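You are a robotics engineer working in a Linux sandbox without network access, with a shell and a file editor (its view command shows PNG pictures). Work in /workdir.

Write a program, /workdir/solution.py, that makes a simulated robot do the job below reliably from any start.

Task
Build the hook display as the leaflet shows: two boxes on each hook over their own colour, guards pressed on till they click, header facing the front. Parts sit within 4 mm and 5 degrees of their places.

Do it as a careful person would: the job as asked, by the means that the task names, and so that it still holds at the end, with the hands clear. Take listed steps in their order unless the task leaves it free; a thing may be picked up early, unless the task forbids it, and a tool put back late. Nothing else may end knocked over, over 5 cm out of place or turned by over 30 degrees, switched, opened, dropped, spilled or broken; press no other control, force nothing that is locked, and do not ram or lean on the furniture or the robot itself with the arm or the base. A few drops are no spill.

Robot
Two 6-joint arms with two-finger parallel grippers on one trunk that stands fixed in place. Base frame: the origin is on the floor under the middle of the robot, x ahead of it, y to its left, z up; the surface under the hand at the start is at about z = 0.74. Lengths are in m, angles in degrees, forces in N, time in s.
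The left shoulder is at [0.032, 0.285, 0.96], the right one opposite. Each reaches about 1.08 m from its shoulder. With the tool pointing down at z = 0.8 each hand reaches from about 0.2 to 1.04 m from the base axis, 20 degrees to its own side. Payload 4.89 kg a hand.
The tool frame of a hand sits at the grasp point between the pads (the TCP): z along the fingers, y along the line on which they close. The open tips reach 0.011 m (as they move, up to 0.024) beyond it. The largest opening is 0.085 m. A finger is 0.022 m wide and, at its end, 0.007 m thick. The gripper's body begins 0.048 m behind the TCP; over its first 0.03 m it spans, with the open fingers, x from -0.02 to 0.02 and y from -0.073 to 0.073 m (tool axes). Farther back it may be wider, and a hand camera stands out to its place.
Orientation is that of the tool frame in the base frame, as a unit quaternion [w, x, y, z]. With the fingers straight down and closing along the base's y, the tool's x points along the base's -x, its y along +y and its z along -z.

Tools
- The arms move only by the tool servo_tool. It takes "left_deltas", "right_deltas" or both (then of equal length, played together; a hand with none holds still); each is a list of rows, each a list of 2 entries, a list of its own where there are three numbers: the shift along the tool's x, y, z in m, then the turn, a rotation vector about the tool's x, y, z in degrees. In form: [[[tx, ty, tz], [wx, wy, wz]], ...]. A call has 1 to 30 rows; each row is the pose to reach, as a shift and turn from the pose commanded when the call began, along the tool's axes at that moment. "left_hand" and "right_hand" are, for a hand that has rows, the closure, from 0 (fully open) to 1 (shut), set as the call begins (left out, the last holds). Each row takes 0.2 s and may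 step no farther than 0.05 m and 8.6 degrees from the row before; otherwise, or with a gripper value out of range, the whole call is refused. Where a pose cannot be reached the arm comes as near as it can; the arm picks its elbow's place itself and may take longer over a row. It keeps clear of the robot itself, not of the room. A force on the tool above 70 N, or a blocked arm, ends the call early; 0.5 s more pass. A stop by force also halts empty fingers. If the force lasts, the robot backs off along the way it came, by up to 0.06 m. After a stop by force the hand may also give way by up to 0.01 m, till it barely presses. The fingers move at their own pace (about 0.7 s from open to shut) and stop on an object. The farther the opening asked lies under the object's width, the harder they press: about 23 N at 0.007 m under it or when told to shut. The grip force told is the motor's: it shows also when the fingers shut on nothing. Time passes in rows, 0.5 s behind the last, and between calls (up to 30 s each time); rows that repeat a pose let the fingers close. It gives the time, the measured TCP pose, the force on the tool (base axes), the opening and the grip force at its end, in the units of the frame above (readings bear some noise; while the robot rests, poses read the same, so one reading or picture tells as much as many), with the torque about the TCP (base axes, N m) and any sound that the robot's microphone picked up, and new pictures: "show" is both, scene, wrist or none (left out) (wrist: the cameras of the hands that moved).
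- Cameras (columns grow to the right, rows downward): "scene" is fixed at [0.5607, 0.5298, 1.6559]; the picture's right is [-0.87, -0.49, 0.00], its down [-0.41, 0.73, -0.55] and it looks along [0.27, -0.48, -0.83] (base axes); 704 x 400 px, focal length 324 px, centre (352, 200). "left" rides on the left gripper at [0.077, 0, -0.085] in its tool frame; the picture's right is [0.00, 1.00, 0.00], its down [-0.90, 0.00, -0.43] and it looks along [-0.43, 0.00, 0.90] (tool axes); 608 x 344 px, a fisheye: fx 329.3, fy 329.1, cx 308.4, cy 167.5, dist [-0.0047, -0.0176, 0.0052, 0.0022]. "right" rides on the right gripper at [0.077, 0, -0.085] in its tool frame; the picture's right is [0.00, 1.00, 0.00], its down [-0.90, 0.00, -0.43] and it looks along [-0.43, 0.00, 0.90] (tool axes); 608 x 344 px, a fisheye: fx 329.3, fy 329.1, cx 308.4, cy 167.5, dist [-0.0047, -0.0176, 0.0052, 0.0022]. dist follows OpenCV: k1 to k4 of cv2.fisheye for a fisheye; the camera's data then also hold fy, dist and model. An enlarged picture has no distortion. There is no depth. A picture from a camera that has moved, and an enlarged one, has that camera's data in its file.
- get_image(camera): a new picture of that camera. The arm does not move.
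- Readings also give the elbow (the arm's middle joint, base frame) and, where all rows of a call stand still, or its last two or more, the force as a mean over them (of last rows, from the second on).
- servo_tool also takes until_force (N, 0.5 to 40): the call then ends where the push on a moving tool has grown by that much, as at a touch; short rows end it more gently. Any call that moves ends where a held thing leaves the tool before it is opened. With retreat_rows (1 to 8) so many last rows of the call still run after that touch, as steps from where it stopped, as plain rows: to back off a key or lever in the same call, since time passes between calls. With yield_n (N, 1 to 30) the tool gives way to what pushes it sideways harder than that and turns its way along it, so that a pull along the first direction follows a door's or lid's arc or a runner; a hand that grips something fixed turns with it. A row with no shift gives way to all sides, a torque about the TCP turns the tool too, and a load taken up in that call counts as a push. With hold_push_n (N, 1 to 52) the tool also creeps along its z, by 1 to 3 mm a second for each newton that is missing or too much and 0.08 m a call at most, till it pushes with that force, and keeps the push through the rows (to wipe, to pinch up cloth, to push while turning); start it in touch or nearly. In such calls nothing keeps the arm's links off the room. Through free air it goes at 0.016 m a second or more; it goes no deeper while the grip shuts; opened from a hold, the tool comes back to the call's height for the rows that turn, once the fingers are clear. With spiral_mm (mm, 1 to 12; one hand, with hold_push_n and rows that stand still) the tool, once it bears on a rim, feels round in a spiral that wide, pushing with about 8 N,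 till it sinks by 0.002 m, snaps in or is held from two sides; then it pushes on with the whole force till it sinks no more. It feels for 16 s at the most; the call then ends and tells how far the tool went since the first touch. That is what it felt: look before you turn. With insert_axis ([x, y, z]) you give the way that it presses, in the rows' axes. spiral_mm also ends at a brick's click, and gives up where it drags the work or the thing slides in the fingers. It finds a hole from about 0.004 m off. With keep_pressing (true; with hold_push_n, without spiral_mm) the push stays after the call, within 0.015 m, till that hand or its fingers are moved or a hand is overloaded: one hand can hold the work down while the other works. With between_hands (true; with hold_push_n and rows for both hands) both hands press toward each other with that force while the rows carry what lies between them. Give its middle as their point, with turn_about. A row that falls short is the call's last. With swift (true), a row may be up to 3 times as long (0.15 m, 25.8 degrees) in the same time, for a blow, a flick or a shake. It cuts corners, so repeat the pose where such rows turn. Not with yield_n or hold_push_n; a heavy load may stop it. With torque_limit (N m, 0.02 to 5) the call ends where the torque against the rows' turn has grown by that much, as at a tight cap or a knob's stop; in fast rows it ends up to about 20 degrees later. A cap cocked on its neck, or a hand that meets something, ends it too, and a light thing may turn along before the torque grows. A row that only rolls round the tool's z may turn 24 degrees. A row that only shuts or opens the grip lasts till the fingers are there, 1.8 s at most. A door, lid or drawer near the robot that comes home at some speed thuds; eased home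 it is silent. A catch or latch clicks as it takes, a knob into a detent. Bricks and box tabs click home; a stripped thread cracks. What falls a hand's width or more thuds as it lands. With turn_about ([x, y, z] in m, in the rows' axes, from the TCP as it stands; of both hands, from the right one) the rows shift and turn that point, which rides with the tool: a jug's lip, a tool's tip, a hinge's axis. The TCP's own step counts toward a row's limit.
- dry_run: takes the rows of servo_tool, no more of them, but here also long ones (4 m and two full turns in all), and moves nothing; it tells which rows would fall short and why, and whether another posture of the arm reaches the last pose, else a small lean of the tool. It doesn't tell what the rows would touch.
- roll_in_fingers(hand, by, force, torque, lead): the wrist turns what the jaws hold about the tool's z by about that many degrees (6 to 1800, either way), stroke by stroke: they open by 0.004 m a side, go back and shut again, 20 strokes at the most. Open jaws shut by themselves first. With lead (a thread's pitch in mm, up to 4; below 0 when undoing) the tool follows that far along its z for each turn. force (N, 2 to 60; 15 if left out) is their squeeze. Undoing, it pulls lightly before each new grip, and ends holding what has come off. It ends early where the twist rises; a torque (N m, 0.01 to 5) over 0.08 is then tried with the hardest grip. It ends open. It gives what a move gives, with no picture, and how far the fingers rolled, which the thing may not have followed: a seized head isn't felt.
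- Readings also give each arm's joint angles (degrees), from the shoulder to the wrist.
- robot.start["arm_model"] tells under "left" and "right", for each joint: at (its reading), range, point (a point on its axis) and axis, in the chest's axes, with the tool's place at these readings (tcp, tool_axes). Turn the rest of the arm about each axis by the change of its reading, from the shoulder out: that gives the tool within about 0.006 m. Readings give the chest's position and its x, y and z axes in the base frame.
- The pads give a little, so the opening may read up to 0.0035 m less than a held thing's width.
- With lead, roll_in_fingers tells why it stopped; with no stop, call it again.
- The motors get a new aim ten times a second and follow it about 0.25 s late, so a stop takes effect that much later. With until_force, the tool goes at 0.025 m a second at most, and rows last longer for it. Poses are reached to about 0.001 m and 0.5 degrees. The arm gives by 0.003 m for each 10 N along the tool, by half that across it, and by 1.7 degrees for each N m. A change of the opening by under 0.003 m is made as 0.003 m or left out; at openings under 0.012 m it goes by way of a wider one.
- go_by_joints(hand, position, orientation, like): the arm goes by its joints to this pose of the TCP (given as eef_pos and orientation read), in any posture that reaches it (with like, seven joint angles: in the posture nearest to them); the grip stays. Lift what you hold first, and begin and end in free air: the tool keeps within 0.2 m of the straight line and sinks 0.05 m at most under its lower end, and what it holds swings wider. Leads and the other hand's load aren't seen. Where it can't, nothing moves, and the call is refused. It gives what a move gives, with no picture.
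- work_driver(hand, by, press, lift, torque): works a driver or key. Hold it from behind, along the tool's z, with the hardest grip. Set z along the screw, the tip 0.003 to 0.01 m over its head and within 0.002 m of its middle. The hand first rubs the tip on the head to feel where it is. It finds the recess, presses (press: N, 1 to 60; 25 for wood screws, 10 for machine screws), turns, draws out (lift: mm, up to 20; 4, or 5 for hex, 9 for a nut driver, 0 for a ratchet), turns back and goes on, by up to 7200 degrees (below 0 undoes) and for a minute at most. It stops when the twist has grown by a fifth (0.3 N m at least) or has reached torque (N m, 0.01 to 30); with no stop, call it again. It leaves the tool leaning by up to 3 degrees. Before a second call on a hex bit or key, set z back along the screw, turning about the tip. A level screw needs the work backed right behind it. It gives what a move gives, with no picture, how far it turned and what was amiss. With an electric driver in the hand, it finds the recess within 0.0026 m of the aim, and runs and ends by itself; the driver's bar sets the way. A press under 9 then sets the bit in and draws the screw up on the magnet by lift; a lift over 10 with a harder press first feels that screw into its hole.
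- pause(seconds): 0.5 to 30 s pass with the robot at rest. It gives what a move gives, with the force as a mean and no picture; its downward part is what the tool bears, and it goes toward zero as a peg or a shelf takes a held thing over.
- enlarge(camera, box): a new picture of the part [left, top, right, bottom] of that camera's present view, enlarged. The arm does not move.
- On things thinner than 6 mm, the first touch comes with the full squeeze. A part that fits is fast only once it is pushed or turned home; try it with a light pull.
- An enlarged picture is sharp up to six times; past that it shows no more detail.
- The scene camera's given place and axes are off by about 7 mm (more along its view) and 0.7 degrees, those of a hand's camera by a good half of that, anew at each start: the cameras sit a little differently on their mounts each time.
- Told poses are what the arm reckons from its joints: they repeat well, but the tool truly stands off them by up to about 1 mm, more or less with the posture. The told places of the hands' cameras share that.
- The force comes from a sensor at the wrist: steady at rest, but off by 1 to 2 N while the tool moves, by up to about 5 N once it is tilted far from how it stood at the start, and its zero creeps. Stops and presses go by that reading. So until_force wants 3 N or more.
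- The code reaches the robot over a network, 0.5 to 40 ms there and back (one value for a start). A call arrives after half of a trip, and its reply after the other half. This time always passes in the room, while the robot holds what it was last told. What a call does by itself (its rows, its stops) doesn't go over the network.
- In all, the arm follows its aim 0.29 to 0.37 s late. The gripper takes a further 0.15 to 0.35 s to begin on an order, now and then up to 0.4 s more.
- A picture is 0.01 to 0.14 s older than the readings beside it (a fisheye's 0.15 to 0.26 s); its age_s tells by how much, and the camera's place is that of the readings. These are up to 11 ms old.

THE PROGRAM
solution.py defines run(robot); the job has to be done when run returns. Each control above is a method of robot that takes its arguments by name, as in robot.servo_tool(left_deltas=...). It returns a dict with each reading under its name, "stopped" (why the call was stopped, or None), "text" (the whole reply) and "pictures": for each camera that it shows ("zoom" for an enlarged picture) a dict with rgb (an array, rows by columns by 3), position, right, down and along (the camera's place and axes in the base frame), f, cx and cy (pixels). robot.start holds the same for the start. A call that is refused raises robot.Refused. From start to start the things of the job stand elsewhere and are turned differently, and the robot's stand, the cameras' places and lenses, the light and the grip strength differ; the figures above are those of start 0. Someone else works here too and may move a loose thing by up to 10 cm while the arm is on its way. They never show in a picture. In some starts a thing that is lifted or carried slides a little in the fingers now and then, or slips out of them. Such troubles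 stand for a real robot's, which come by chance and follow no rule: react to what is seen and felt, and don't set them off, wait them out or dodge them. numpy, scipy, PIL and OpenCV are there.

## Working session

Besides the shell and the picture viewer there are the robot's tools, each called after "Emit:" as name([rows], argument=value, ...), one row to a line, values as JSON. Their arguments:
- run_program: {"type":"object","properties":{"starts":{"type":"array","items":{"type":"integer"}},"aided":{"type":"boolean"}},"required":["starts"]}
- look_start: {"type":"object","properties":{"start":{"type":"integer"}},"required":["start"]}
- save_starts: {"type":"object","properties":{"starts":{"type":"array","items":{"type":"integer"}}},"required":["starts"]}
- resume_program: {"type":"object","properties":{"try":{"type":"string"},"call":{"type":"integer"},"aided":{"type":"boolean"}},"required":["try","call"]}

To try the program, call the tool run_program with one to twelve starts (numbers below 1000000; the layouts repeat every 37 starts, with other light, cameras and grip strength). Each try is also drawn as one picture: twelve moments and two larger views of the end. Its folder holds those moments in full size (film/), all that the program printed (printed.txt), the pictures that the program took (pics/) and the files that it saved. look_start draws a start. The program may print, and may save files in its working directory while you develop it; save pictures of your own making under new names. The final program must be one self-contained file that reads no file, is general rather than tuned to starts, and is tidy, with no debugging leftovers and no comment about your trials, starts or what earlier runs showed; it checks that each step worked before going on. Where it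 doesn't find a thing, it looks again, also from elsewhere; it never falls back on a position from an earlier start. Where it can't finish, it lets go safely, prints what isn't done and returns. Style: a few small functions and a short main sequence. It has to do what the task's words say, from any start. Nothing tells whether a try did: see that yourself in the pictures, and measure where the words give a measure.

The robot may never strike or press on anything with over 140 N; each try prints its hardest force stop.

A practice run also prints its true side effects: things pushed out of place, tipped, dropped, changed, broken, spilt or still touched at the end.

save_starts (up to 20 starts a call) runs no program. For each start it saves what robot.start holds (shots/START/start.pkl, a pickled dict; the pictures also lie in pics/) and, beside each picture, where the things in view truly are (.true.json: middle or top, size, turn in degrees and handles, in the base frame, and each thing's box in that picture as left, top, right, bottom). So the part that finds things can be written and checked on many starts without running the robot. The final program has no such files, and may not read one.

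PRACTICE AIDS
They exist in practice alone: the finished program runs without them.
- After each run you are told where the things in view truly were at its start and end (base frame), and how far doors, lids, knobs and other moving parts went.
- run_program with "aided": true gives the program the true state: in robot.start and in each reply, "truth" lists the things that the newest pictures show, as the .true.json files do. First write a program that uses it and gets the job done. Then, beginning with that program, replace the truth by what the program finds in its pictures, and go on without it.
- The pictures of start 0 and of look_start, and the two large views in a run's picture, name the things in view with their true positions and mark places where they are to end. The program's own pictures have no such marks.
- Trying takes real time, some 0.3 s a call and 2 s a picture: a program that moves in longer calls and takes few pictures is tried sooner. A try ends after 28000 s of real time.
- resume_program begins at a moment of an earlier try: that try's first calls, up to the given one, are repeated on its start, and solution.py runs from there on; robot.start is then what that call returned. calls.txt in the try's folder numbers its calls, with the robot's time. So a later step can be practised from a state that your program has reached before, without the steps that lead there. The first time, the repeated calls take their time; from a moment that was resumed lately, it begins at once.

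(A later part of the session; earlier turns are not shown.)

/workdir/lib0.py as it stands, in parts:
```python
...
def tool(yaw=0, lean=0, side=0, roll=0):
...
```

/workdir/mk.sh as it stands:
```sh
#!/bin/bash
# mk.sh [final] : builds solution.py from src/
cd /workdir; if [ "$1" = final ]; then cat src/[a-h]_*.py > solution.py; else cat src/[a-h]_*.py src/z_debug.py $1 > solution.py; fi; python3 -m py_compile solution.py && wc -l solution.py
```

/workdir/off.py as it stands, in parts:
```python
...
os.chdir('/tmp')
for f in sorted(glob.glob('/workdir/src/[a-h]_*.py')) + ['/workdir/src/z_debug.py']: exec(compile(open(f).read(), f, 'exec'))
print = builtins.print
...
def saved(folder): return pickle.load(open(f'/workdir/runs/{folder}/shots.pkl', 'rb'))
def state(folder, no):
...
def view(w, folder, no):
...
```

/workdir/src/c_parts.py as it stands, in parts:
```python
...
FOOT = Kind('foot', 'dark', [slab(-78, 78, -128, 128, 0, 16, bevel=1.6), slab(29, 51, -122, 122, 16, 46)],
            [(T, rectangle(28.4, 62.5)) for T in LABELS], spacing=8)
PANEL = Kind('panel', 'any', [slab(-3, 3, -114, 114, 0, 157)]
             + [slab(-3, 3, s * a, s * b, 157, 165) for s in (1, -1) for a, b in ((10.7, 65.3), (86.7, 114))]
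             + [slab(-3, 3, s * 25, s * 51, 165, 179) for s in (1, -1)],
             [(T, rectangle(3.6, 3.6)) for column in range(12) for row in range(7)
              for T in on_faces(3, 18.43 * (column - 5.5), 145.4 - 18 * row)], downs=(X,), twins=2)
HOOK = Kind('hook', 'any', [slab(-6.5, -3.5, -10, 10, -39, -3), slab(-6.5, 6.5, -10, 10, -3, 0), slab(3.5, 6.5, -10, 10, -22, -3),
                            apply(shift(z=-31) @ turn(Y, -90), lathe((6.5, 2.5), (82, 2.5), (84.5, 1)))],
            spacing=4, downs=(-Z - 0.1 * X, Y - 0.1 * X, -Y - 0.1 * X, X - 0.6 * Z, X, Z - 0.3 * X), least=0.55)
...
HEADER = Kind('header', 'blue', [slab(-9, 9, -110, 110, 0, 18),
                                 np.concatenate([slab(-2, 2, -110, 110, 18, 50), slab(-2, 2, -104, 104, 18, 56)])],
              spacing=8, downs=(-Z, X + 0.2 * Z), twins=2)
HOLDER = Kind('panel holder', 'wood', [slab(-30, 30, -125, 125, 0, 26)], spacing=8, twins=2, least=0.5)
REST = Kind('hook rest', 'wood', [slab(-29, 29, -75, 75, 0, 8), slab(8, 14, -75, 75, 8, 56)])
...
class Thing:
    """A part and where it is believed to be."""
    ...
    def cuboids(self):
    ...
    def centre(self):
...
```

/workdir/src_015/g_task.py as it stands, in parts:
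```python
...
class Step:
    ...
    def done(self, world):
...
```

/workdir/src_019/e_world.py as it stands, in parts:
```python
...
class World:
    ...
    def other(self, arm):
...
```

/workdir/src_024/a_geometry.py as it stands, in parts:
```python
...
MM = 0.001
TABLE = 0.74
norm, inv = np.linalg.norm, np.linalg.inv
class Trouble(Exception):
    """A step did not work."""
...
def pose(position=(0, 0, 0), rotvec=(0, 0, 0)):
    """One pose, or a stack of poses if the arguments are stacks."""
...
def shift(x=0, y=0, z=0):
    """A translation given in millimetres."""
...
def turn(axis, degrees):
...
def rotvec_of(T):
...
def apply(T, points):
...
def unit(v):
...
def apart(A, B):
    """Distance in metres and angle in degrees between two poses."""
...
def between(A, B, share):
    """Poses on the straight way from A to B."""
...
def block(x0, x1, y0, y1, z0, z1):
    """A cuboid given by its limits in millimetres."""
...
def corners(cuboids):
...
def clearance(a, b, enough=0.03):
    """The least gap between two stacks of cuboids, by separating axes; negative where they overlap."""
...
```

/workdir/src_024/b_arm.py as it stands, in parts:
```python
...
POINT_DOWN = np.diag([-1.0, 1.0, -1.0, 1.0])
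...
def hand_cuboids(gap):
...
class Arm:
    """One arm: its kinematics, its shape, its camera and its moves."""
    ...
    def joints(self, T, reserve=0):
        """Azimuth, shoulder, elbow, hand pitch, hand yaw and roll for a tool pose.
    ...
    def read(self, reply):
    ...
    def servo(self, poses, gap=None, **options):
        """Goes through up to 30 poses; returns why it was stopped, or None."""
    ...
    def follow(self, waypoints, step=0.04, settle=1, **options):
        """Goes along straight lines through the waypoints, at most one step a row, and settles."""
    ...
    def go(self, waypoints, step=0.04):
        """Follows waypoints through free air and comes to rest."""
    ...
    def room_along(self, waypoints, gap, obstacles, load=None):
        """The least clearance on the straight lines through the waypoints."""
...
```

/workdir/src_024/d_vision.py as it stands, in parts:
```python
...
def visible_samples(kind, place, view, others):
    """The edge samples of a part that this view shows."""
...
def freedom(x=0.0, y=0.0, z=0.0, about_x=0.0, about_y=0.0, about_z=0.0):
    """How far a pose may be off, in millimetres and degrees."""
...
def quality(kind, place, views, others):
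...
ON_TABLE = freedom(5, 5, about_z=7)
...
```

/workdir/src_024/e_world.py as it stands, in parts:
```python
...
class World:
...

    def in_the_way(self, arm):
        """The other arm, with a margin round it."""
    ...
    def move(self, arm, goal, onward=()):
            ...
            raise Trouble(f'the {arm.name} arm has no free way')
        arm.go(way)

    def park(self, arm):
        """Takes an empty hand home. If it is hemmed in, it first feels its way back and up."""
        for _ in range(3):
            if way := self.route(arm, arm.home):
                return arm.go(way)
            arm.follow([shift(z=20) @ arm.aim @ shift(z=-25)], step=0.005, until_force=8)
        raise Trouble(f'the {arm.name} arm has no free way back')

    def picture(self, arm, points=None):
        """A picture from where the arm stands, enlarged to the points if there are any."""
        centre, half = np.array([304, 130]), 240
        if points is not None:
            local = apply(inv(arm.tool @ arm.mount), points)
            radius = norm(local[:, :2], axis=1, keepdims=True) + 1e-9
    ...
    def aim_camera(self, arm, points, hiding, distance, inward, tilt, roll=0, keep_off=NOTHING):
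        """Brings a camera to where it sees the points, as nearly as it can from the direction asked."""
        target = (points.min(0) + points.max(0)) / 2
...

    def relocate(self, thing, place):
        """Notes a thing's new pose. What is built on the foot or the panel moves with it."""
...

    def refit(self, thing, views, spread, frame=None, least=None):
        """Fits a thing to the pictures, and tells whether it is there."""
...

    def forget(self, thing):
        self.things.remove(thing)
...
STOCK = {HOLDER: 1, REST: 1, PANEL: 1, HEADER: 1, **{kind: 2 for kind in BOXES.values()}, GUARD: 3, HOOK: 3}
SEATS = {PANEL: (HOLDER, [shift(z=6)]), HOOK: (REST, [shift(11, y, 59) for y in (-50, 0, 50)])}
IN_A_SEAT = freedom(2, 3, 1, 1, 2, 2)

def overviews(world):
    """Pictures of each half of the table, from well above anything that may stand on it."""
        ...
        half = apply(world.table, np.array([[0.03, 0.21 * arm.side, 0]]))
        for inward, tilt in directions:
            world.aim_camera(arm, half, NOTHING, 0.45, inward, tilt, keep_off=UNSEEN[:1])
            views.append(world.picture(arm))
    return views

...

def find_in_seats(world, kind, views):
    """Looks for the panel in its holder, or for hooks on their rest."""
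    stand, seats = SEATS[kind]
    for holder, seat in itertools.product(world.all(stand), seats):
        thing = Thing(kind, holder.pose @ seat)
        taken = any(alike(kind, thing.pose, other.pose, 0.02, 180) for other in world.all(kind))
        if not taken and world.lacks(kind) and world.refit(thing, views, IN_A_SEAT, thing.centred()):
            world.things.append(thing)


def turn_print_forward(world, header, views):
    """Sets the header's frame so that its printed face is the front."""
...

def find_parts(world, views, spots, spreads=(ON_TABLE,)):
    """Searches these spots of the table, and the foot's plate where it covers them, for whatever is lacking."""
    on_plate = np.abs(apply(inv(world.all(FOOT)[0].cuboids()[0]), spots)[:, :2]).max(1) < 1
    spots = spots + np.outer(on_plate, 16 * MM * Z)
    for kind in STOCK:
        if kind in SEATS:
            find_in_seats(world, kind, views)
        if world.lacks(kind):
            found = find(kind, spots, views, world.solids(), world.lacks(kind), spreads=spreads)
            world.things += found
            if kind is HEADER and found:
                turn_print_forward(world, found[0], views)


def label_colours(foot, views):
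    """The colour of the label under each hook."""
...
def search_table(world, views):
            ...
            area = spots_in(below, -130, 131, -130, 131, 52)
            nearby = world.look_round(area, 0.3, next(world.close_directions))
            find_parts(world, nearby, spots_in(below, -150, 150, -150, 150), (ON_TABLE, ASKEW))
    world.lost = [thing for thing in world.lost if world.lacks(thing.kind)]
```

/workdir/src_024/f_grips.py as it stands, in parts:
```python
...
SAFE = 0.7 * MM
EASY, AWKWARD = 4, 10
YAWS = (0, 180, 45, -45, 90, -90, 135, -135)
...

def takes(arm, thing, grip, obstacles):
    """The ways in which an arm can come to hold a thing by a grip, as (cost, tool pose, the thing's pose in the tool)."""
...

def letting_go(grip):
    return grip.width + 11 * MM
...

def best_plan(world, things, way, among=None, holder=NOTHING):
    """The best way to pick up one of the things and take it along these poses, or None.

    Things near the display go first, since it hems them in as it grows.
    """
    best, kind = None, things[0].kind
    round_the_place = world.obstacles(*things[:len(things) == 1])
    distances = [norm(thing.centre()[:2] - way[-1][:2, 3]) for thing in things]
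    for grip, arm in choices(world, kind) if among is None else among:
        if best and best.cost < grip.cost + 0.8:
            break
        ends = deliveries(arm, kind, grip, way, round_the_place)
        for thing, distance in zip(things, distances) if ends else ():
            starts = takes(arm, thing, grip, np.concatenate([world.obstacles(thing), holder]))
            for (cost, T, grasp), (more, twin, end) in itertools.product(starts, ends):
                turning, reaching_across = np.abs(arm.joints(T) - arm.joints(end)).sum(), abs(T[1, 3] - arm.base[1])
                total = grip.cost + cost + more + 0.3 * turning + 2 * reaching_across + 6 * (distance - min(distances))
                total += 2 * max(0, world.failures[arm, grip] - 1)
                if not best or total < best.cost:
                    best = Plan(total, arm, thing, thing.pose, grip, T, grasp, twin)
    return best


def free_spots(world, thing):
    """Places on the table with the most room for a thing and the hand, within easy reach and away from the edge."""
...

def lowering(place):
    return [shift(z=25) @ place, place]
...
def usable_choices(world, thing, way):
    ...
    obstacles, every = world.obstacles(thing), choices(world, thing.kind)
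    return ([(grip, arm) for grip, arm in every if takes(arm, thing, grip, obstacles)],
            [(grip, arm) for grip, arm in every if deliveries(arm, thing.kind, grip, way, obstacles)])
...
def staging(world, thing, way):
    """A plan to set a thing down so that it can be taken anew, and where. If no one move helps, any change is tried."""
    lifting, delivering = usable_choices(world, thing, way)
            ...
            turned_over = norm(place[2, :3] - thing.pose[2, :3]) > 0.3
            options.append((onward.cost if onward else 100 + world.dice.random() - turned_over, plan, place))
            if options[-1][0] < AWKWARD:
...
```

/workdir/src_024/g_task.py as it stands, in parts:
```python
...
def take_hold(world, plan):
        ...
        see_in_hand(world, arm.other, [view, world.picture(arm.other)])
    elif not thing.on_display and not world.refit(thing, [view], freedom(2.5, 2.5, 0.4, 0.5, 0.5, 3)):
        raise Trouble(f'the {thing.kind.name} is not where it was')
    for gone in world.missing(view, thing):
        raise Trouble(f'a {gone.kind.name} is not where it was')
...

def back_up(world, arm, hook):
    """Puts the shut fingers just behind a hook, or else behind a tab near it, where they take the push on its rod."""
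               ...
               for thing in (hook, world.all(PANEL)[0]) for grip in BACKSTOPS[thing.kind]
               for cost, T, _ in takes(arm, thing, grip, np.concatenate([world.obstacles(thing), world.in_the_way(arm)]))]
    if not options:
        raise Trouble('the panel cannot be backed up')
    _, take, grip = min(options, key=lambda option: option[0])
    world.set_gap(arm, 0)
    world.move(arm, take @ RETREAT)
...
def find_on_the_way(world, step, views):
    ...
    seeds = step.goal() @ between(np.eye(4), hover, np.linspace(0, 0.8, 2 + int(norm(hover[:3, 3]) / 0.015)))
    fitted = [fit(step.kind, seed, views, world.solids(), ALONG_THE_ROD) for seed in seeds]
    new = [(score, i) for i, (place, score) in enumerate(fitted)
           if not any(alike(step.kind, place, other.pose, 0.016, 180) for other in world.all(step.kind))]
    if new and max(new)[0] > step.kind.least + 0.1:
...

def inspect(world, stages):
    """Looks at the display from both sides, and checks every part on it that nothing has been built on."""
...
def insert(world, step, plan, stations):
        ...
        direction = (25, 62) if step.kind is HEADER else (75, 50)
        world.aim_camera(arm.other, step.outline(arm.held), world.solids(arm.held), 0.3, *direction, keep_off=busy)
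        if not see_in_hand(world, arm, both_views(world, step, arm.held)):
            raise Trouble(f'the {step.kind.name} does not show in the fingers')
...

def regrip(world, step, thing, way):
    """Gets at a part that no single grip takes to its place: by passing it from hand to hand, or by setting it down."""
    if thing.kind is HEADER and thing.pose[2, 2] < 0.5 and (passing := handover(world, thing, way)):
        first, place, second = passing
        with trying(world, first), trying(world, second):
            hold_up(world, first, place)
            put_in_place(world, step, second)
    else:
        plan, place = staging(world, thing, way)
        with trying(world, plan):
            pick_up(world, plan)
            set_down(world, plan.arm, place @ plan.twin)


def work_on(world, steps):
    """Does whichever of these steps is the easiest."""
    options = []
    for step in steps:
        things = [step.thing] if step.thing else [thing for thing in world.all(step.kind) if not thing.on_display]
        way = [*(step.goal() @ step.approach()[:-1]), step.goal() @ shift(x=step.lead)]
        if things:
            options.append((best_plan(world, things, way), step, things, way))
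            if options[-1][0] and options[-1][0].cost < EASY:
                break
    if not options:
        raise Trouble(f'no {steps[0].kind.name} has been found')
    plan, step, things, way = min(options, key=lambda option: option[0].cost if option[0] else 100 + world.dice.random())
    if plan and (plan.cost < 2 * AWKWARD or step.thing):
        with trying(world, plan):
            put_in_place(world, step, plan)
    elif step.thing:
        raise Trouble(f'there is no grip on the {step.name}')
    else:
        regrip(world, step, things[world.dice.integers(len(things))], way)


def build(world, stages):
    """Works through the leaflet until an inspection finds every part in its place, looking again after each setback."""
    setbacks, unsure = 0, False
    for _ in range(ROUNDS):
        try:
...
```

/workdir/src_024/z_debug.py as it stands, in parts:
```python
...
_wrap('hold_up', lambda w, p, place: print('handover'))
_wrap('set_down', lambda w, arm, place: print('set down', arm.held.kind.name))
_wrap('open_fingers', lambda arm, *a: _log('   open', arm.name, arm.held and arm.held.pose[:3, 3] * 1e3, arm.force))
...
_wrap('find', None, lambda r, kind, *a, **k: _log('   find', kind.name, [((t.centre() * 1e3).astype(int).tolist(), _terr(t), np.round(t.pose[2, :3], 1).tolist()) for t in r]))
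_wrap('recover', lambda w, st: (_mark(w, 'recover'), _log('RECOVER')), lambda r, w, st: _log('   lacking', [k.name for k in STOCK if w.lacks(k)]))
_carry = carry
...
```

View /workdir/v/m.png

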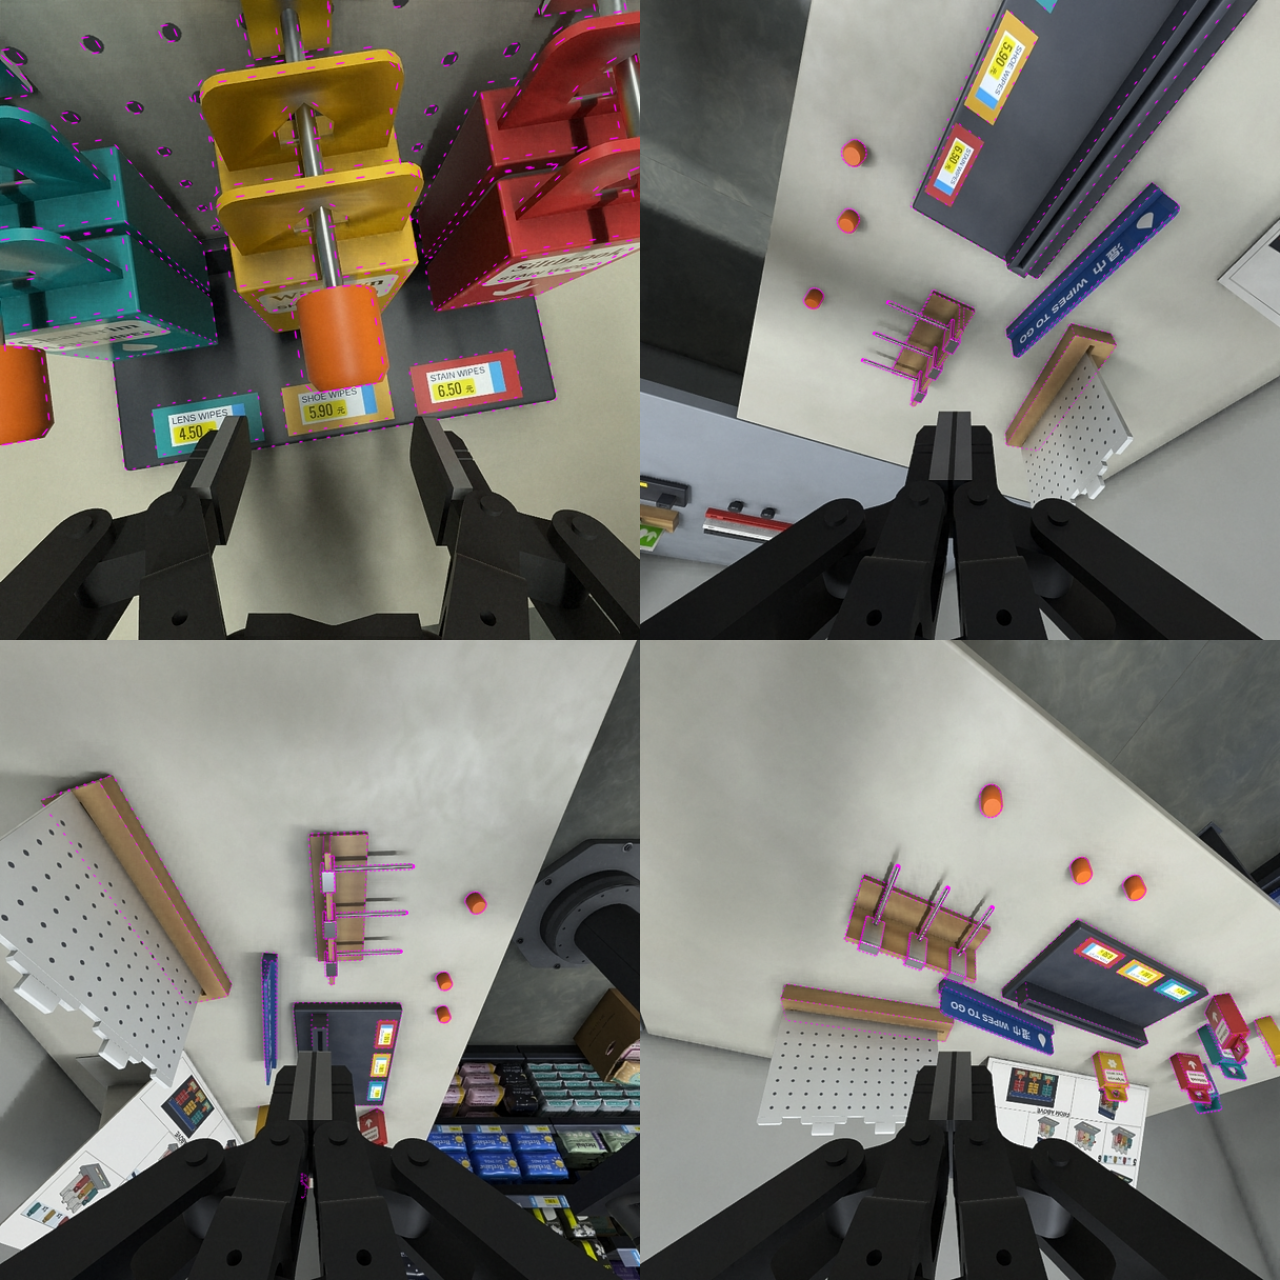

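```bash
cd /workdir; cat > e2.py <<'E'
import sys; sys.path.insert(0,'/workdir')
from sub import *
W='e_world.py'
cut(W, "    def park(self, arm):", "    def picture(self", '''    def park(self, arm):
        """Takes an empty hand home. If it is hemmed in or stretched to its limit, it first feels its way out of that."""
        for _ in range(4):
            if way := self.route(arm, arm.home):
                return arm.go(way)
            back = shift(z=20) @ arm.aim @ shift(z=-25)
            arm.follow([between(arm.aim, arm.home, 0.1) if arm.joints(back) is None else back], step=0.005, until_force=8)
        raise Trouble(f'the {arm.name} arm has no free way back')

''')
sub(W, '''    def in_the_way(self, arm):''', '''    def ground(self, points):
        """The height of the table below each of the points, or of the foot's or a stand's plate where that covers it."""
        plates = np.array([thing.cuboids()[0] for thing in self.things if thing.kind in (FOOT, HOLDER, REST)])
        over = np.abs(apply(inv(plates), points)[..., :2]).max(-1) < 1
        return TABLE + (over * 2 * plates[:, 2, 2, None]).max(0)

    def in_the_way(self, arm):''')
sub(W, '''"""Brings a camera to where it sees the points, as nearly as it can from the direction asked."""''',
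       '''"""Brings a camera to where it sees the points, as nearly as it can from the direction asked. Tells whether it could."""''')
cut(W, "                arm.go(way)\n                return self.set_gap(arm, 0)", "    def relocate(", '''                arm.go(way)
                self.set_gap(arm, 0)
                return True
        return False

    def look_round(self, points, distance, directions):
        """Pictures of the points from each hand in turn, as far as it gets there."""
        views = []
        for arm in self.arms[::-1]:
            self.park(arm.other)
            views += [self.picture(arm, points) for direction in directions
                      if self.aim_camera(arm, points, self.solids(), distance, *direction)]
        return views

''')
cut(W, "    def refit(self, thing", "    def forget(", '''    def known_at(self, kind, place, *left_out):
        """Whether a thing of this kind is already known to be at this pose."""
        return any(alike(kind, place, other.pose, 0.012, 180) for other in self.all(kind) if other not in left_out)

    def refit(self, thing, views, spread, frame=None, least=None):
        """Fits a thing to the pictures, and tells whether it is there."""
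        place, score = fit(thing.kind, thing.pose, views, self.solids(thing), spread, frame)
        there = score > (least or thing.kind.least) and not self.known_at(thing.kind, place, thing)
        if there:
            self.relocate(thing, place)
        return there

    def find_near(self, kind, seeds, views, spread, margin=0.0):
        """A new thing of this kind, at the pose near any of the seeds that fits the pictures best; or None."""
        fitted = [fit(kind, seed, views, self.solids(), spread) for seed in seeds if not self.known_at(kind, seed)]
        place, score = max((item for item in fitted if not self.known_at(kind, item[0])), key=lambda item: item[1], default=(None, 0))
        if score > kind.least + margin:
            self.things.append(Thing(kind, place))
            return self.things[-1]
        return None

''')
cut(W, "SEATS = {", "def overviews(", '''SEATS = {PANEL: (HOLDER, [shift(z=6)] + [shift(0, 5 * end, 16) @ turn(X, 5 * end) for end in (1, -1)]),
         HOOK: (REST, [shift(11, y, 59) for y in np.linspace(-62.5, 62.5, 11)])}
IN_A_SEAT = freedom(2.5, 3, 1, 2, 2, 2)


''')
sub(W, '''        for inward, tilt in directions:
            world.aim_camera(arm, half, NOTHING, 0.45, inward, tilt, keep_off=UNSEEN[:1])
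            views.append(world.picture(arm))
''', '''        views += [world.picture(arm) for direction in directions
                  if world.aim_camera(arm, half, NOTHING, 0.45, *direction, keep_off=UNSEEN[:1])]
''')
cut(W, "def find_in_seats(", "def turn_print_forward(", '''def find_in_seats(world, kind, views):
    """Looks for the panel in its holder, where one end may be riding up, or for hooks along their rest."""
    stand, seats = SEATS[kind]
    seeds = [holder.pose @ seat for holder in world.all(stand) for seat in seats]
    for _ in range(world.lacks(kind)):
        world.find_near(kind, seeds, views, IN_A_SEAT)


''')
cut(W, "def find_parts(", "def label_colours(", '''def find_parts(world, views, spots, spreads=(ON_TABLE,)):
    """Searches these spots of the table for whatever is lacking."""
    for kind in STOCK:
        if kind in SEATS:
            find_in_seats(world, kind, views)
        if world.lacks(kind):
            raised = np.column_stack([spots[:, :2], world.ground(spots)])
            found = find(kind, raised, views, world.solids(), world.lacks(kind), spreads=spreads)
            world.things += found
            if kind is HEADER and found:
                turn_print_forward(world, found[0], views)


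''')
sub(W, '''            nearby = world.look_round(area, 0.3, next(world.close_directions))
            find_parts(world, nearby,''', '''            nearby = world.look_round(area, 0.3, next(world.close_directions))
            find_parts(world, nearby or views,''')

G='f_grips.py'
cut(G, "def takes(", "def letting_go(", '''def takes(world, arm, thing, grip, obstacles):
    """The ways in which an arm can come to hold a thing by a grip, as (cost, tool pose, grip as it turns out).

    Where the fingers would scrape the ground, they hold the thing that much higher up.
    """
    found = []
    for twin in alternatives(thing.kind):
        T = thing.pose @ twin @ grip.taken
        if T[2, 2] > -0.2 or arm.joints(T) is None:
            continue
        fingers = corners(T @ np.concatenate([hand_cuboids(gap)[:12] for gap in (grip.width, grip.opening)]))
        rise = max(0, (world.ground(fingers) + 1.5 * MM - fingers[:, 2]).max())
        change = pose(rise * T[2, :3])
        if -change[2, 3] > max(0, grip.cover - 3 * MM) or norm(change[:2, 3]) > 6 * MM:
            continue
        T = T @ change
        room = min(arm.room_along([T, T @ HOVER], grip.opening, obstacles), arm.room(T, grip.width, obstacles))
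        if room > SAFE and clearance(T @ hand_cuboids(grip.opening), thing.cuboids()) > 0:
            found.append((tightness(room) + 100 * rise, T, dataclasses.replace(grip, held=grip.held @ change) if rise else grip))
    return found


def deliveries(arm, kind, grip, way, obstacles):
    """The ways in which an arm can take a part along these poses and let go, as (cost, twin, last tool pose)."""
    found = []
    for twin in alternatives(kind):
        tools = [T @ twin @ grip.held for T in way[::-1]]
        if tools[0][2, 2] < 0.1 and (room := arm.room_along([tools[0], tools[0] @ RETREAT], letting_go(grip), obstacles)) > SAFE:
            room = min(room, arm.room_along(tools, grip.width, obstacles))
            if room > SAFE:
                found.append((tightness(room), twin, tools[0]))
    return found


''')
cut(G, "def best_plan(", "def free_spots(", '''def best_plan(world, things, way, among=None, holder=NOTHING):
    """The best way to pick up one of the things and take it along these poses, or None.

    Things near the display go first, since it hems them in as it grows.
    """
    best, kind = None, things[0].kind
    round_the_place = world.obstacles(*things[:len(things) == 1])
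    ends = functools.cache(lambda arm, grip: deliveries(arm, kind, grip, way, round_the_place))
    distances = [norm(thing.centre()[:2] - way[-1][:2, 3]) for thing in things]
    for grip, arm in choices(world, kind) if among is None else among:
        if best and best.cost < grip.cost + 0.8:
            break
        for thing, distance in zip(things, distances) if ends(arm, grip) else ():
            for cost, T, actual in takes(world, arm, thing, grip, np.concatenate([world.obstacles(thing), holder])):
                for more, twin, end in ends(arm, actual):
                    turning, reaching_across = np.abs(arm.joints(T) - arm.joints(end)).sum(), abs(T[1, 3] - arm.base[1])
                    total = grip.cost + cost + more + 0.3 * turning + 2 * reaching_across + 6 * (distance - min(distances))
                    total += 2 * max(0, world.failures[arm, grip] - 1)
                    if not best or total < best.cost:
                        best = Plan(total, arm, thing, thing.pose, grip, T, inv(actual.held), twin)
    return best


''')
cut(G, "def free_spots(", "def lowering(", '''def ranked_spots(world, thing):
    """Places on the table, those first that leave room for a thing and the hand within easy reach."""
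    spots = spots_in(world.table, -110, 160, -480, 420, 30)
    reach = norm(thing.kind.hull.max_bound - thing.kind.centre) + 0.06
    obstacles = world.solids(thing)
    room = np.array([clearance(pose(spot)[None] @ block(-1, 1, -1, 1, 0, 200), obstacles, reach) for spot in spots])
    return spots[np.argsort(-20 * room + norm(spots - thing.centre(), axis=1) + 3 * np.maximum(0, spots[:, 0] - 0.82))]


def free_spots(world, thing):
    """The best few places to set a thing down, well apart."""
    chosen = []
    for spot in ranked_spots(world, thing):
        if len(chosen) < 4 and all(norm(spot - other) > 0.12 for other in chosen):
            chosen.append(spot)
    return chosen


''')
sub(G, "if takes(arm, thing, grip, obstacles)]", "if takes(world, arm, thing, grip, obstacles)]")
sub(G, '''and where. If no one move helps, any change is tried."""''', '''and where; or None. If no one move helps, any change will do."""''')
sub(G, '''    if not options:
        raise Trouble(f'there is no grip on the {thing.kind.name}')
    return min(options, key=lambda option: option[0])[1:]
''', '''    return min(options, key=lambda option: option[0])[1:] if options else None
''')
open('/workdir/src/'+G,'a').write('''

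def top_points(thing):
    """The middle of a thing's highest face, and points near that face's edges and corners."""
    cuboid = max(thing.cuboids(), key=lambda cuboid: cuboid[2, 3] + np.abs(cuboid[2, :3]).sum())
    half = norm(cuboid[:3, :3], axis=0)
    up = np.argmax(np.abs(cuboid[2, :3]) / half)
    local = np.array(list(itertools.product((-1, 0, 1), repeat=3))) * np.maximum(0, 1 - 0.016 / half)
    local[:, up] = np.sign(cuboid[2, up])
    return apply(cuboid, np.unique(local, axis=0))


def dragging(world, thing):
    """An arm, a pose in which its fingertips bear on a thing, and a shift that drags the thing into the open; or None."""
    obstacles, points = world.obstacles(thing), top_points(thing)
    touches = [(point, arm, T) for lean in range(0, 61, 15) for point in points for arm in world.arms
               for yaw, roll in itertools.product(range(-90, 91, 30), (0, 180))
               for T in [pose(point) @ turn(Z, yaw) @ turn(Y, -lean) @ POINT_DOWN @ shift(8 * (lean > 0), 0, -24) @ turn(Z, roll)]
               if arm.room_along([T, shift(z=12) @ T, shift(z=12) @ T @ RETREAT], 0, obstacles) > 3 * MM]
    for spot in ranked_spots(world, thing):
        pull = (spot - thing.centre()) * [1, 1, 0]
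        swept = pose(np.linspace(0.2 * pull, pull, 12) + 3 * MM * Z)[:, None] @ thing.cuboids()
        if norm(pull) > 0.05 and clearance(swept.reshape(-1, 4, 4), obstacles) > 0:
            for point, arm, T in touches:
                leading = (point - thing.centre()) @ unit(pull) > -0.01
                if leading and arm.room_along([T, pose(pull) @ T, pose(pull + 0.03 * Z) @ T], 0, obstacles) > 3 * MM:
                    return arm, T, pull
    return None
''')

T='g_task.py'
sub(T, '''    elif not thing.on_display and not world.refit(thing, [view], freedom(2.5, 2.5, 0.4, 0.5, 0.5, 3)):
        raise Trouble(f'the {thing.kind.name} is not where it was')
''', '''    elif not thing.on_display and len(visible_samples(thing.kind, thing.pose, view, world.solids(thing))) > 12:
        if not world.refit(thing, [view], freedom(2.5, 2.5, 0.4, 0.5, 0.5, 3)):
            raise Trouble(f'the {thing.kind.name} is not where it was')
''')
sub(T, "for cost, T, _ in takes(arm, thing,", "for cost, T, _ in takes(world, arm, thing,")
sub(T, '''def back_up(world, arm, hook):''', '''def drag(world, thing, arm, touch, pull):
    """Drags a thing over the table under the shut fingertips, and looks for it again."""
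    above = shift(z=12) @ touch
    world.set_gap(arm, 0)
    world.move(arm, above @ RETREAT, [touch, pose(pull) @ touch])
    arm.set_gap(0)
    arm.go([above], step=0.012)
    arm.follow([shift(z=-6) @ touch], step=0.002, until_force=6)
    arm.follow([pose(pull) @ arm.aim], step=0.005, until_force=16)
    arm.go([shift(z=25) @ arm.aim], step=0.012)
    world.forget(thing)
    search_table(world, overviews(world))


def back_up(world, arm, hook):''')
cut(T, "    fitted = [fit(step.kind, seed,", "def inspect(", '''    step.thing = world.find_near(step.kind, seeds, views, ALONG_THE_ROD, 0.1)
    if step.thing:
        step.thing.on_display = True
        check(world, step, views)


''')
sub(T, '''        world.aim_camera(arm.other, step.outline(arm.held), world.solids(arm.held), 0.3, *direction, keep_off=busy)
''', '''        if not world.aim_camera(arm.other, step.outline(arm.held), world.solids(arm.held), 0.3, *direction, keep_off=busy):
            raise Trouble(f'the {arm.other.name} camera cannot get to a place to look from')
''')
cut(T, "def regrip(", "def build(", '''def regrip(world, step, thing, way):
    """Passes on, sets down or drags out a part that no single grip takes to its place. Tells whether there was a way."""
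    if thing.kind is HEADER and thing.pose[2, 2] < 0.5 and (passing := handover(world, thing, way)):
        first, place, second = passing
        with trying(world, first), trying(world, second):
            hold_up(world, first, place)
            put_in_place(world, step, second)
    elif staged := staging(world, thing, way):
        plan, place = staged
        with trying(world, plan):
            pick_up(world, plan)
            set_down(world, plan.arm, place @ plan.twin)
    elif stroke := dragging(world, thing):
        drag(world, thing, *stroke)
    else:
        return False
    return True


def work_with(world, steps, parts):
    """Does whichever of these steps is the easiest with these loose parts. Tells whether anything could be done."""
    options = []
    for step in steps:
        things = [step.thing] if step.thing else [thing for thing in parts if thing.kind is step.kind]
        way = [*(step.goal() @ step.approach()[:-1]), step.goal() @ shift(x=step.lead)]
        if things:
            options.append((best_plan(world, things, way), step, things, way))
            if options[-1][0] and options[-1][0].cost < EASY:
                break
    for plan, step, things, way in sorted(options, key=lambda option: option[0].cost if option[0] else 100 + world.dice.random()):
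        if plan and (plan.cost < 2 * AWKWARD or step.thing):
            with trying(world, plan):
                put_in_place(world, step, plan)
            return True
        if not step.thing and any(regrip(world, step, thing, way) for thing in world.dice.permutation(things)):
            return True
    return False


def work_on(world, steps):
    """Does one of these steps. Parts that have fallen by the foot go first, before they are hemmed in."""
    loose = [thing for thing in world.things if not thing.on_display]
    fallen = [thing for thing in loose if clearance(thing.cuboids(), world.all(FOOT)[0].cuboids()) < 0.012]
    if not work_with(world, steps, fallen) and not work_with(world, steps, loose):
        raise Trouble(f'no part for the {steps[0].name} has been found that can be gripped')


''')
sub('z_debug.py', "_wrap('set_down',", "_wrap('drag', lambda w, t, arm, T, pull: print('drag', t.kind.name, arm.name, (pull * 1e3).astype(int)))\n_wrap('set_down',")
sub('z_debug.py', "_wrap('recover',", """_find_near = World.find_near
def _fn(s, kind, *a, **k):
    t = _find_near(s, kind, *a, **k); _log('   near', kind.name, t and ((t.centre() * 1e3).astype(int).tolist(), _terr(t))); return t
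World.find_near = _fn
_wrap('recover',""")
E
python3 e2.py; grep -n "aim_camera" src/*.py | cut -c1-170; cat > t.py <<'E'
exec(open('/workdir/off.py').read())
VERBOSE=True
F='024_start53'; nos=[s['no'] for s in saved(F)['shots']]
w,st=state(F,60); _D['last']=[s for s in saved(F)['shots'] if s['no']==60][0]['truth']
for group in ([49,51,53,57,60,62],[81,83,85,88,90,92]):
    w.things=[t for t in w.things if t.kind is not PANEL]
    V=[view(w,F,n) for n in group]; t0=time.time(); find_in_seats(w,PANEL,V); print(time.time()-t0, _D['q'])
    p=w.all(PANEL)[0]; print(np.degrees(rotvec_of(inv(w.all(HOLDER)[0].pose)@p.pose)), (inv(w.all(HOLDER)[0].pose)@p.pose)[:3,3]*1e3, quality(PANEL,p.pose,V,w.solids(p)))
step=st[0][0]; way=[*(step.goal() @ step.approach()[:-1]), step.goal()]; pl=best_plan(w,[p],way); print(pl and (pl.cost,pl.arm.name))
for F in ('024_start50','024_start53','022_start44'):
    w,st=state(F,35); _D['last']=[s for s in saved(F)['shots'] if s['no']==19][0]['truth']
    w.things=[t for t in w.things if t.kind not in (PANEL,HOOK)]
    V=[view(w,F,n) for n in (8,10,12,15,17,19)]; t0=time.time(); find_in_seats(w,PANEL,V); find_in_seats(w,HOOK,V); print(time.time()-t0)
E
python3 t.py
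```

```text
src/e_world.py:99:    def aim_camera(self, arm, points, hiding, distance, inward, tilt, roll=0, keep_off=NOTHING):
src/e_world.py:124:                      if self.aim_camera(arm, points, self.solids(), distance, *direction)]
src/e_world.py:191:                  if world.aim_camera(arm, half, NOTHING, 0.45, *direction, keep_off=UNSEEN[:1])]
src/e_world.py:200:        world.aim_camera(arm, world.table[None, :3, 3], NOTHING, 0.45, inward, tilt)
src/g_task.py:337:        if not world.aim_camera(arm.other, step.outline(arm.held), world.solids(arm.held), 0.3, *direction, keep_off=busy):
   near panel ([1066, -377, 846], 'E [-0.9  1.8  1.1] tilt 5')
1.9619839191436768 0.871273424840172
[-5.2 -0.2 -0.1] [ -0.2 -10.8  16.9] 0.871803370323441
   near panel ([1066, -377, 846], 'E [-0.2  1.6  1.1] tilt 5')
1.980879783630371 0.858963345242266
[-5.3 -0.2  0.1] [  0.5 -11.3  16.9] 0.858963345242266
(np.float64(0.7847705742252267), 'right')
   near panel ([999, -321, 837], 'E [0.1 1.1 2.8] tilt 0')
   near hook ([848, -404, 779], 'E [1.2 0.8 0.4] tilt 91')
   near hook ([868, -306, 780], 'E [1.4 0.7 1.1] tilt 91')
   near hook ([858, -355, 780], 'E [1.1 0.5 1.1] tilt 91')
8.543936014175415
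   near panel ([1065, -374, 836], 'E [-0.7  1.8  1.5] tilt 0')
   near hook ([830, -330, 778], 'E [-0.3  1.3 -0. ] tilt 91')
   near hook ([834, -431, 779], 'E [0.1 0.8 0.9] tilt 91')
   near hook ([832, -381, 779], 'E [0.3 0.7 0.5] tilt 91')
6.938108921051025
   near panel ([1000, -242, 836], 'E [1.4 0.2 1. ] tilt 0')
   near hook ([830, -284, 779], 'E [1.5 0.2 0.5] tilt 91')
   near hook ([816, -333, 779], 'E [ 1.5 -0.1  0.1] tilt 91')
   near hook ([802, -381, 778], 'E [ 1.3 -0.3 -0.1] tilt 91')
7.766959190368652
```

```bash
cd /workdir; python3 - <<'E'
import sys; sys.path.insert(0,'/workdir')
from sub import *
sub('e_world.py', "shift(0, 5 * end, 16)", "shift(0, 10 * end, 17)")
sub('e_world.py', "other.pose, 0.012, 180)", "other.pose, 0.016, 180)")
E
cat > lying.py <<'E'
exec(open('/workdir/off.py').read())
rng = np.random.default_rng(int(sys.argv[3]) if len(sys.argv) > 3 else 0)
name = sys.argv[1]; N = int(sys.argv[2]); out = collections.Counter()
folders = ['022_start%d' % k for k in (38, 44, 45, 46, 47, 48)]
for n in range(N):
    F = folders[n % 6]; S = [s for s in saved(F)['states'] if s['tag'] == 'work']
    cands = []
    for s in S:
        w, stages = state(F, s['no']); st = open_steps(stages)
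        if st and st[0].kind.name.endswith(name) and not st[0].thing: cands.append(s['no'])
    w, stages = state(F, cands[rng.integers(len(cands))]); step = open_steps(stages)[0]; kind = step.kind
    thing = [t for t in w.all(kind) if not t.on_display][0]
    for _ in range(500):
        share = rng.uniform(0, 1); p = share * thing.centre() + (1 - share) * (step.goal() @ step.stations[0])[:3, 3] + rng.normal(0, 0.04, 3); p[2] = w.ground(p[None])[0]
        pi = rng.integers(len(kind.postures)) if kind is not HEADER else 1
        if kind is HOOK: pi = rng.choice([0, 0, 1, 1, 2, 2, 3, 5])
        T = pose(p) @ turn(Z, rng.uniform(0, 360) if kind is not HEADER else rng.normal(0, 20) + 180 * rng.integers(2)) @ kind.postures[pi] @ kind.twins[rng.integers(len(kind.twins))]
        if clearance(shift(z=2.5) @ T @ kind.cuboids, w.obstacles(thing)) > 0.0005 and p[0] > w.table[0, 3] - 0.19: break
    else: continue
    if os.environ.get('ONLY') and pi != int(os.environ['ONLY']): continue
    thing.pose = T; way = [*(step.goal() @ step.approach()[:-1]), step.goal()]; t0 = time.time(); hist = []
    for k in range(5):
        plan = best_plan(w, [thing], way)
        if plan and plan.cost < 2 * AWKWARD: hist.append('direct %.0f' % plan.cost); break
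        if kind is HEADER and thing.pose[2, 2] < 0.5 and (h := handover(w, thing, way)): hist.append('handover %.0f %.0f' % (h[0].cost, h[2].cost)); break
        if r := staging(w, thing, way):
            p2, place = r
            hist.append('stage %.0f to %d' % (p2.cost, np.argmin([abs(P[2, :3] - place[2, :3]).sum() for P in kind.postures]))); thing.pose = place
        elif r := dragging(w, thing):
            hist.append('drag %s %s lean %.0f' % (r[0].name, (r[2] * 1e3).astype(int)[:2], np.degrees(np.arccos(-r[1][2, 2])))); thing.pose = pose(r[2]) @ thing.pose
            thing.pose[2, 3] += w.ground(thing.centre()[None])[0] - apply(thing.pose, kind.hull.points)[:, 2].min()
        else: hist.append('NONE'); break
    else: hist.append('LOOP')
    out[' '.join(h.split()[0] for h in hist)] += 1
    if hist[-1][0] in 'NL' or len(sys.argv) > 4: print(F[9:], step.name, 'posture', pi, 'at', ((inv(w.table) @ pose(p))[:3, 3] * 1e3).astype(int), 'yaw %.0f' % np.degrees(np.arctan2(T[1, 1], T[0, 1])), hist, '%.0f s' % (time.time() - t0), flush=True)
print(name, dict(out))
E
(timeout 560 python3 lying.py header 14 1 v > v/h.txt 2>&1 &) ; timeout 560 python3 lying.py hook 24 1 > v/k.txt 2>&1; sleep 5; cat v/h.txt v/k.txt
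```

```text
38 header posture 1 at [147  78   0] yaw -72 ['handover 7 3'] 6 s
44 header posture 1 at [158 196   0] yaw 91 ['handover 6 2'] 6 s
45 header posture 1 at [  0 381   0] yaw -86 ['handover 7 3'] 7 s
46 header posture 1 at [186 152   0] yaw 105 ['handover 9 4'] 6 s
47 header posture 1 at [137  81   0] yaw 72 ['NONE'] 6 s
48 header posture 1 at [148 222   0] yaw 84 ['handover 6 3'] 5 s
38 header posture 1 at [141  90   0] yaw -84 ['drag left [-101  299] lean 15', 'handover 7 3'] 20 s
44 header posture 1 at [142  98   0] yaw 108 ['handover 7 2'] 5 s
45 header posture 1 at [ 80 328   0] yaw -72 ['handover 8 3'] 7 s
46 header posture 1 at [194 183   0] yaw -83 ['drag left [-214  146] lean 30', 'handover 6 4'] 14 s
47 header posture 1 at [-59 316   0] yaw -75 ['handover 6 3'] 10 s
48 header posture 1 at [175 299   0] yaw -130 ['handover 7 3'] 5 s
38 header posture 1 at [ 82 241   0] yaw -105 ['handover 7 3'] 8 s
44 header posture 1 at [185 191   0] yaw 93 ['handover 7 2'] 6 s
header {'handover': 11, 'NONE': 1, 'drag handover': 2}
45 hook over yellow posture 5 at [ -10 -169    0] yaw 136 ['stage 5 to 5', 'stage 6 to 5', 'stage 5 to 5', 'stage 7 to 5', 'stage 9 to 4', 'LOOP'] 100 s
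hook {'direct': 11, 'stage direct': 9, 'stage stage stage stage stage LOOP': 1, 'stage stage stage direct': 1, 'drag direct': 1, 'drag stage direct': 1}
```

```bash
cd /workdir; cat > t.py <<'E'
exec(open('/workdir/off.py').read())
F='022_start47'
no=[s['no'] for s in saved(F)['states'] if s['tag']=='work' and open_steps(state(F,s['no'])[1]) and open_steps(state(F,s['no'])[1])[0].kind is HEADER][0]
w,st=state(F,no); step=open_steps(st)[0]; thing=w.all(HEADER)[0]; way=[*(step.goal() @ step.approach()[:-1]), step.goal()]
print('table',w.table[:3,3]*1e3)
for x,y,yaw in ((137,81,-18),(120,0,0),(120,0,180),(160,0,0),(160,-60,10),(200,0,180),(200,60,0),(240,100,0)):
    thing.pose=w.table@shift(x,y,0)@turn(Z,yaw)@HEADER.postures[1]
    obstacles, points = w.obstacles(thing), top_points(thing)
    touches = [(np.round((point-thing.centre())[1],2), arm.name, lean,yaw) for lean in range(0, 61, 15) for point in points for arm in w.arms
               for yaw, roll in itertools.product(range(-90, 91, 30), (0, 180))
               for T in [pose(point) @ turn(Z, yaw) @ turn(Y, -lean) @ POINT_DOWN @ shift(8 * (lean > 0), 0, -24) @ turn(Z, roll)]
               if arm.room_along([T, shift(z=12) @ T, shift(z=12) @ T @ RETREAT], 0, obstacles) > 3 * MM]
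    r=dragging(w,thing)
    print(x,y,yaw,'clear %.0f'%(clearance(shift(z=3)@thing.cuboids(),obstacles)*1e3),len(points),len(touches),[(float(t[0]),*t[1:]) for t in touches[:4]], r and (r[0].name,(r[2]*1e3).astype(int)))
E
python3 t.py
```

```text
table [847.8 -99.2 740. ]
137 81 -18 clear 1 3 11 [(0.09, 'left', 30, -60), (0.09, 'left', 30, -60), (0.09, 'left', 30, -30), (0.09, 'left', 30, -30)] None
120 0 0 clear -10 3 5 [(-0.09, 'right', 30, 90), (-0.09, 'right', 30, 90), (-0.09, 'right', 45, 90), (-0.09, 'right', 45, 90)] ('left', array([-20, 330,   0]))
120 0 180 clear -11 3 5 [(0.09, 'left', 30, -60), (0.09, 'left', 30, -60), (0.09, 'left', 45, -60), (0.09, 'left', 45, -60)] ('left', array([-20, 330,   0]))
160 0 0 clear -12 3 3 [(0.09, 'left', 45, -60), (0.09, 'left', 45, -60), (0.09, 'left', 60, -60)] ('left', array([-90, 390,   0]))
160 -60 10 clear -23 3 2 [(-0.0, 'right', 15, 60), (-0.0, 'right', 15, 60)] None
200 0 180 clear -10 3 0 [] None
200 60 0 clear 11 3 8 [(0.09, 'left', 30, -30), (0.09, 'left', 30, -30), (-0.09, 'right', 45, 60), (0.09, 'left', 45, -60)] ('left', array([-190,  330,    0]))
240 100 0 clear -8 3 3 [(0.09, 'left', 45, -30), (0.09, 'left', 45, -30), (0.09, 'left', 45, 0)] ('left', array([-260,  260,    0]))
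```

```bash
cd /workdir; cat > e3.py <<'E'
import sys; sys.path.insert(0,'/workdir')
from sub import *
G='f_grips.py'
sub(G, "EASY, AWKWARD = 4, 10", "EASY, AWKWARD, RISKY = 4, 10, 20")
sub(G, "options.append((onward.cost if onward else 100 + world.dice.random() - turned_over, plan, place))",
       "options.append((min(onward.cost if onward else np.inf, RISKY + world.dice.random() - turned_over), plan, place))")
sub(G, "    for spot in ranked_spots(world, thing):\n        pull =", "    for brushing, spot in itertools.product((0, 0.012), ranked_spots(world, thing)):\n        pull =")
sub(G, "clearance(swept.reshape(-1, 4, 4), obstacles) > 0:", "clearance(swept.reshape(-1, 4, 4), obstacles) > -brushing:")
T='g_task.py'
cut(T, "        if plan and (plan.cost < 2 * AWKWARD or step.thing):", "    return False\n\n\ndef work_on", '''        if not step.thing and not (plan and plan.cost < RISKY):
            if any(regrip(world, step, thing, way) for thing in world.dice.permutation(things)):
                return True
        if plan:
            with trying(world, plan):
                put_in_place(world, step, plan)
            return True
''')
E
python3 e3.py; sed -i 's/2 \* AWKWARD/RISKY/' lying.py
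cat > drop.py <<'E'

# forced drops, to practise the recovery: at a random row after the lift begins
PATIENCE = 30
_go = Arm.go
def _dropping(arm, waypoints, step=0.04):
    rng = _D.setdefault('rng', np.random.default_rng(int(abs(arm.tool[:3, 3].sum()) * 1e6)))
    key = arm.held and arm.held.kind.name.split()[-1]
    if arm.held and not arm.held.on_display and not arm.other.held:
        if _D.get('for') is not arm.taken_from:
            _D['for'] = arm.taken_from
            _D['row'] = int(rng.integers(*_ROWS.get(key, (0, 17)))) if _QUOTA[key] and rng.random() < _CHANCE[key] else None
            _D['lifting'] = True
        n = _D['row']
        if n is not None and (n <= 0 or not _D['lifting']):
            _QUOTA[key] -= 1; thing = arm.held; _D['row'] = None
            arm.follow(waypoints[:max(n, 1)], step, settle=0); print('DROP', key, (thing.centre() * 1e3).astype(int)); arm.held = None
            arm.servo([arm.aim], arm.gap + 0.014); thing.dropped = True
            raise Trouble(f'the {thing.kind.name} was dropped')
        _D['lifting'] = False
    _go(arm, waypoints, step)
Arm.go = _dropping
E
cat > dA.py <<'E'
_QUOTA = {'hook': 1, 'box': 1, 'guard': 1, 'header': 1, 'panel': 0}; _CHANCE = {'hook': 0.6, 'box': 0.35, 'guard': 0.6, 'header': 1, 'panel': 1}
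_ROWS = {'header': (1, 12), 'hook': (-3, 14)}
E
(timeout 570 python3 lying.py hook 30 1 > v/k.txt 2>&1 &) ; timeout 280 python3 lying.py guard 24 1 > v/g.txt 2>&1; timeout 280 python3 lying.py box 24 1 > v/b.txt 2>&1; sleep 5; cat v/k.txt v/g.txt v/b.txt
```

```text
guard {'direct': 19, 'stage direct': 5}
box {'direct': 12, 'stage direct': 11, 'stage stage direct': 1}
```

```bash
cd /workdir; sleep 100; cat v/k.txt; ./mk.sh "dA.py drop.py"
```

```text
45 hook over yellow posture 5 at [ -10 -169    0] yaw 136 ['stage 5 to 5', 'stage 6 to 5', 'stage 5 to 5', 'stage 7 to 5', 'stage 9 to 4', 'LOOP'] 117 s
1928 solution.py
```

```bash
cd /workdir; cat v/k.txt; cat > t.py <<'E'
exec(open('/workdir/off.py').read())
F='022_start45'
no=[s['no'] for s in saved(F)['states'] if s['tag']=='work' and open_steps(state(F,s['no'])[1]) and open_steps(state(F,s['no'])[1])[0].name=='hook over yellow'][0]
w,st=state(F,no); step=open_steps(st)[0]; thing=[t for t in w.all(HOOK) if not t.on_display][0]; way=[*(step.goal() @ step.approach()[:-1]), step.goal()]
print([s.name for s in open_steps(st)], w.table[:3,3])
thing.pose=w.table@shift(-10,-169,0)@turn(Z,46)@HOOK.postures[5]
spots=free_spots(w,thing); print(np.array(spots)*1e3)
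thing.pose=pose(spots[0])@turn(Z,45)@HOOK.postures[5]
lifting,delivering=usable_choices(w,thing,way)
def d(g): return np.round(g.held[:3,2],1).tolist(), np.round(g.held[0,3]*1e3)
print(len(lifting),len(delivering)); print(sorted({str(d(g)) for g,a in lifting}))
for i,P in enumerate(HOOK.postures):
    out=[]
    for yaw in YAWS:
        place=pose(spots[0])@turn(Z,yaw)@P
        p=best_plan(w,[thing],lowering(place),lifting); o=plan_from(w,thing,place,way,delivering)
        out.append((p and round(float(p.cost)), o and round(float(o.cost))))
    print(i,out)
E
python3 t.py | sed 's/np.float64//g'
```

```text
45 hook over yellow posture 5 at [ -10 -169    0] yaw 136 ['stage 5 to 5', 'stage 6 to 5', 'stage 5 to 5', 'stage 7 to 5', 'stage 9 to 4', 'LOOP'] 117 s
['hook over yellow', 'hook over red'] [ 0.8 -0.1  0.7]
[[ 806.9 -599.7  740. ]
 [ 686.9 -629.7  740. ]
 [ 716.9  150.3  740. ]
 [ 716.9 -329.7  740. ]]
22 114
['([-0.3, 0.0, 0.9], (-28.0))', '([-0.3, 0.0, 0.9], (-59.0))', '([-0.3, 0.0, 0.9], (0.0))', '([-0.7, 0.0, 0.7], (6.0))', '([0.0, 0.0, 1.0], (-34.0))', '([0.0, 0.0, 1.0], (-5.0))', '([0.0, 0.0, 1.0], (-65.0))', '([0.2, -0.3, 0.9], (-36.0))', '([0.2, 0.0, 1.0], (-36.0))', '([0.3, 0.0, 0.9], (-10.0))', '([0.3, 0.0, 0.9], (-40.0))', '([0.4, -0.3, 0.9], (-40.0))']
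0 [(None, 2), (None, 3), (None, 2), (None, 2), (None, 3), (None, 2), (None, 3), (None, 3)]
1 [(None, 7), (None, None), (None, 7), (None, 7), (None, 7), (None, None), (None, 7), (None, None)]
2 [(None, None), (None, None), (None, None), (None, None), (None, None), (None, None), (None, None), (None, None)]
3 [(None, 2), (None, 2), (None, 2), (None, 2), (None, 2), (None, 2), (None, 2), (None, 2)]
4 [(None, 2), (None, 2), (None, 2), (None, 2), (None, 2), (None, 2), (None, 2), (None, 2)]
5 [(5, None), (6, None), (5, None), (5, None), (5, None), (6, None), (5, None), (6, None)]
```

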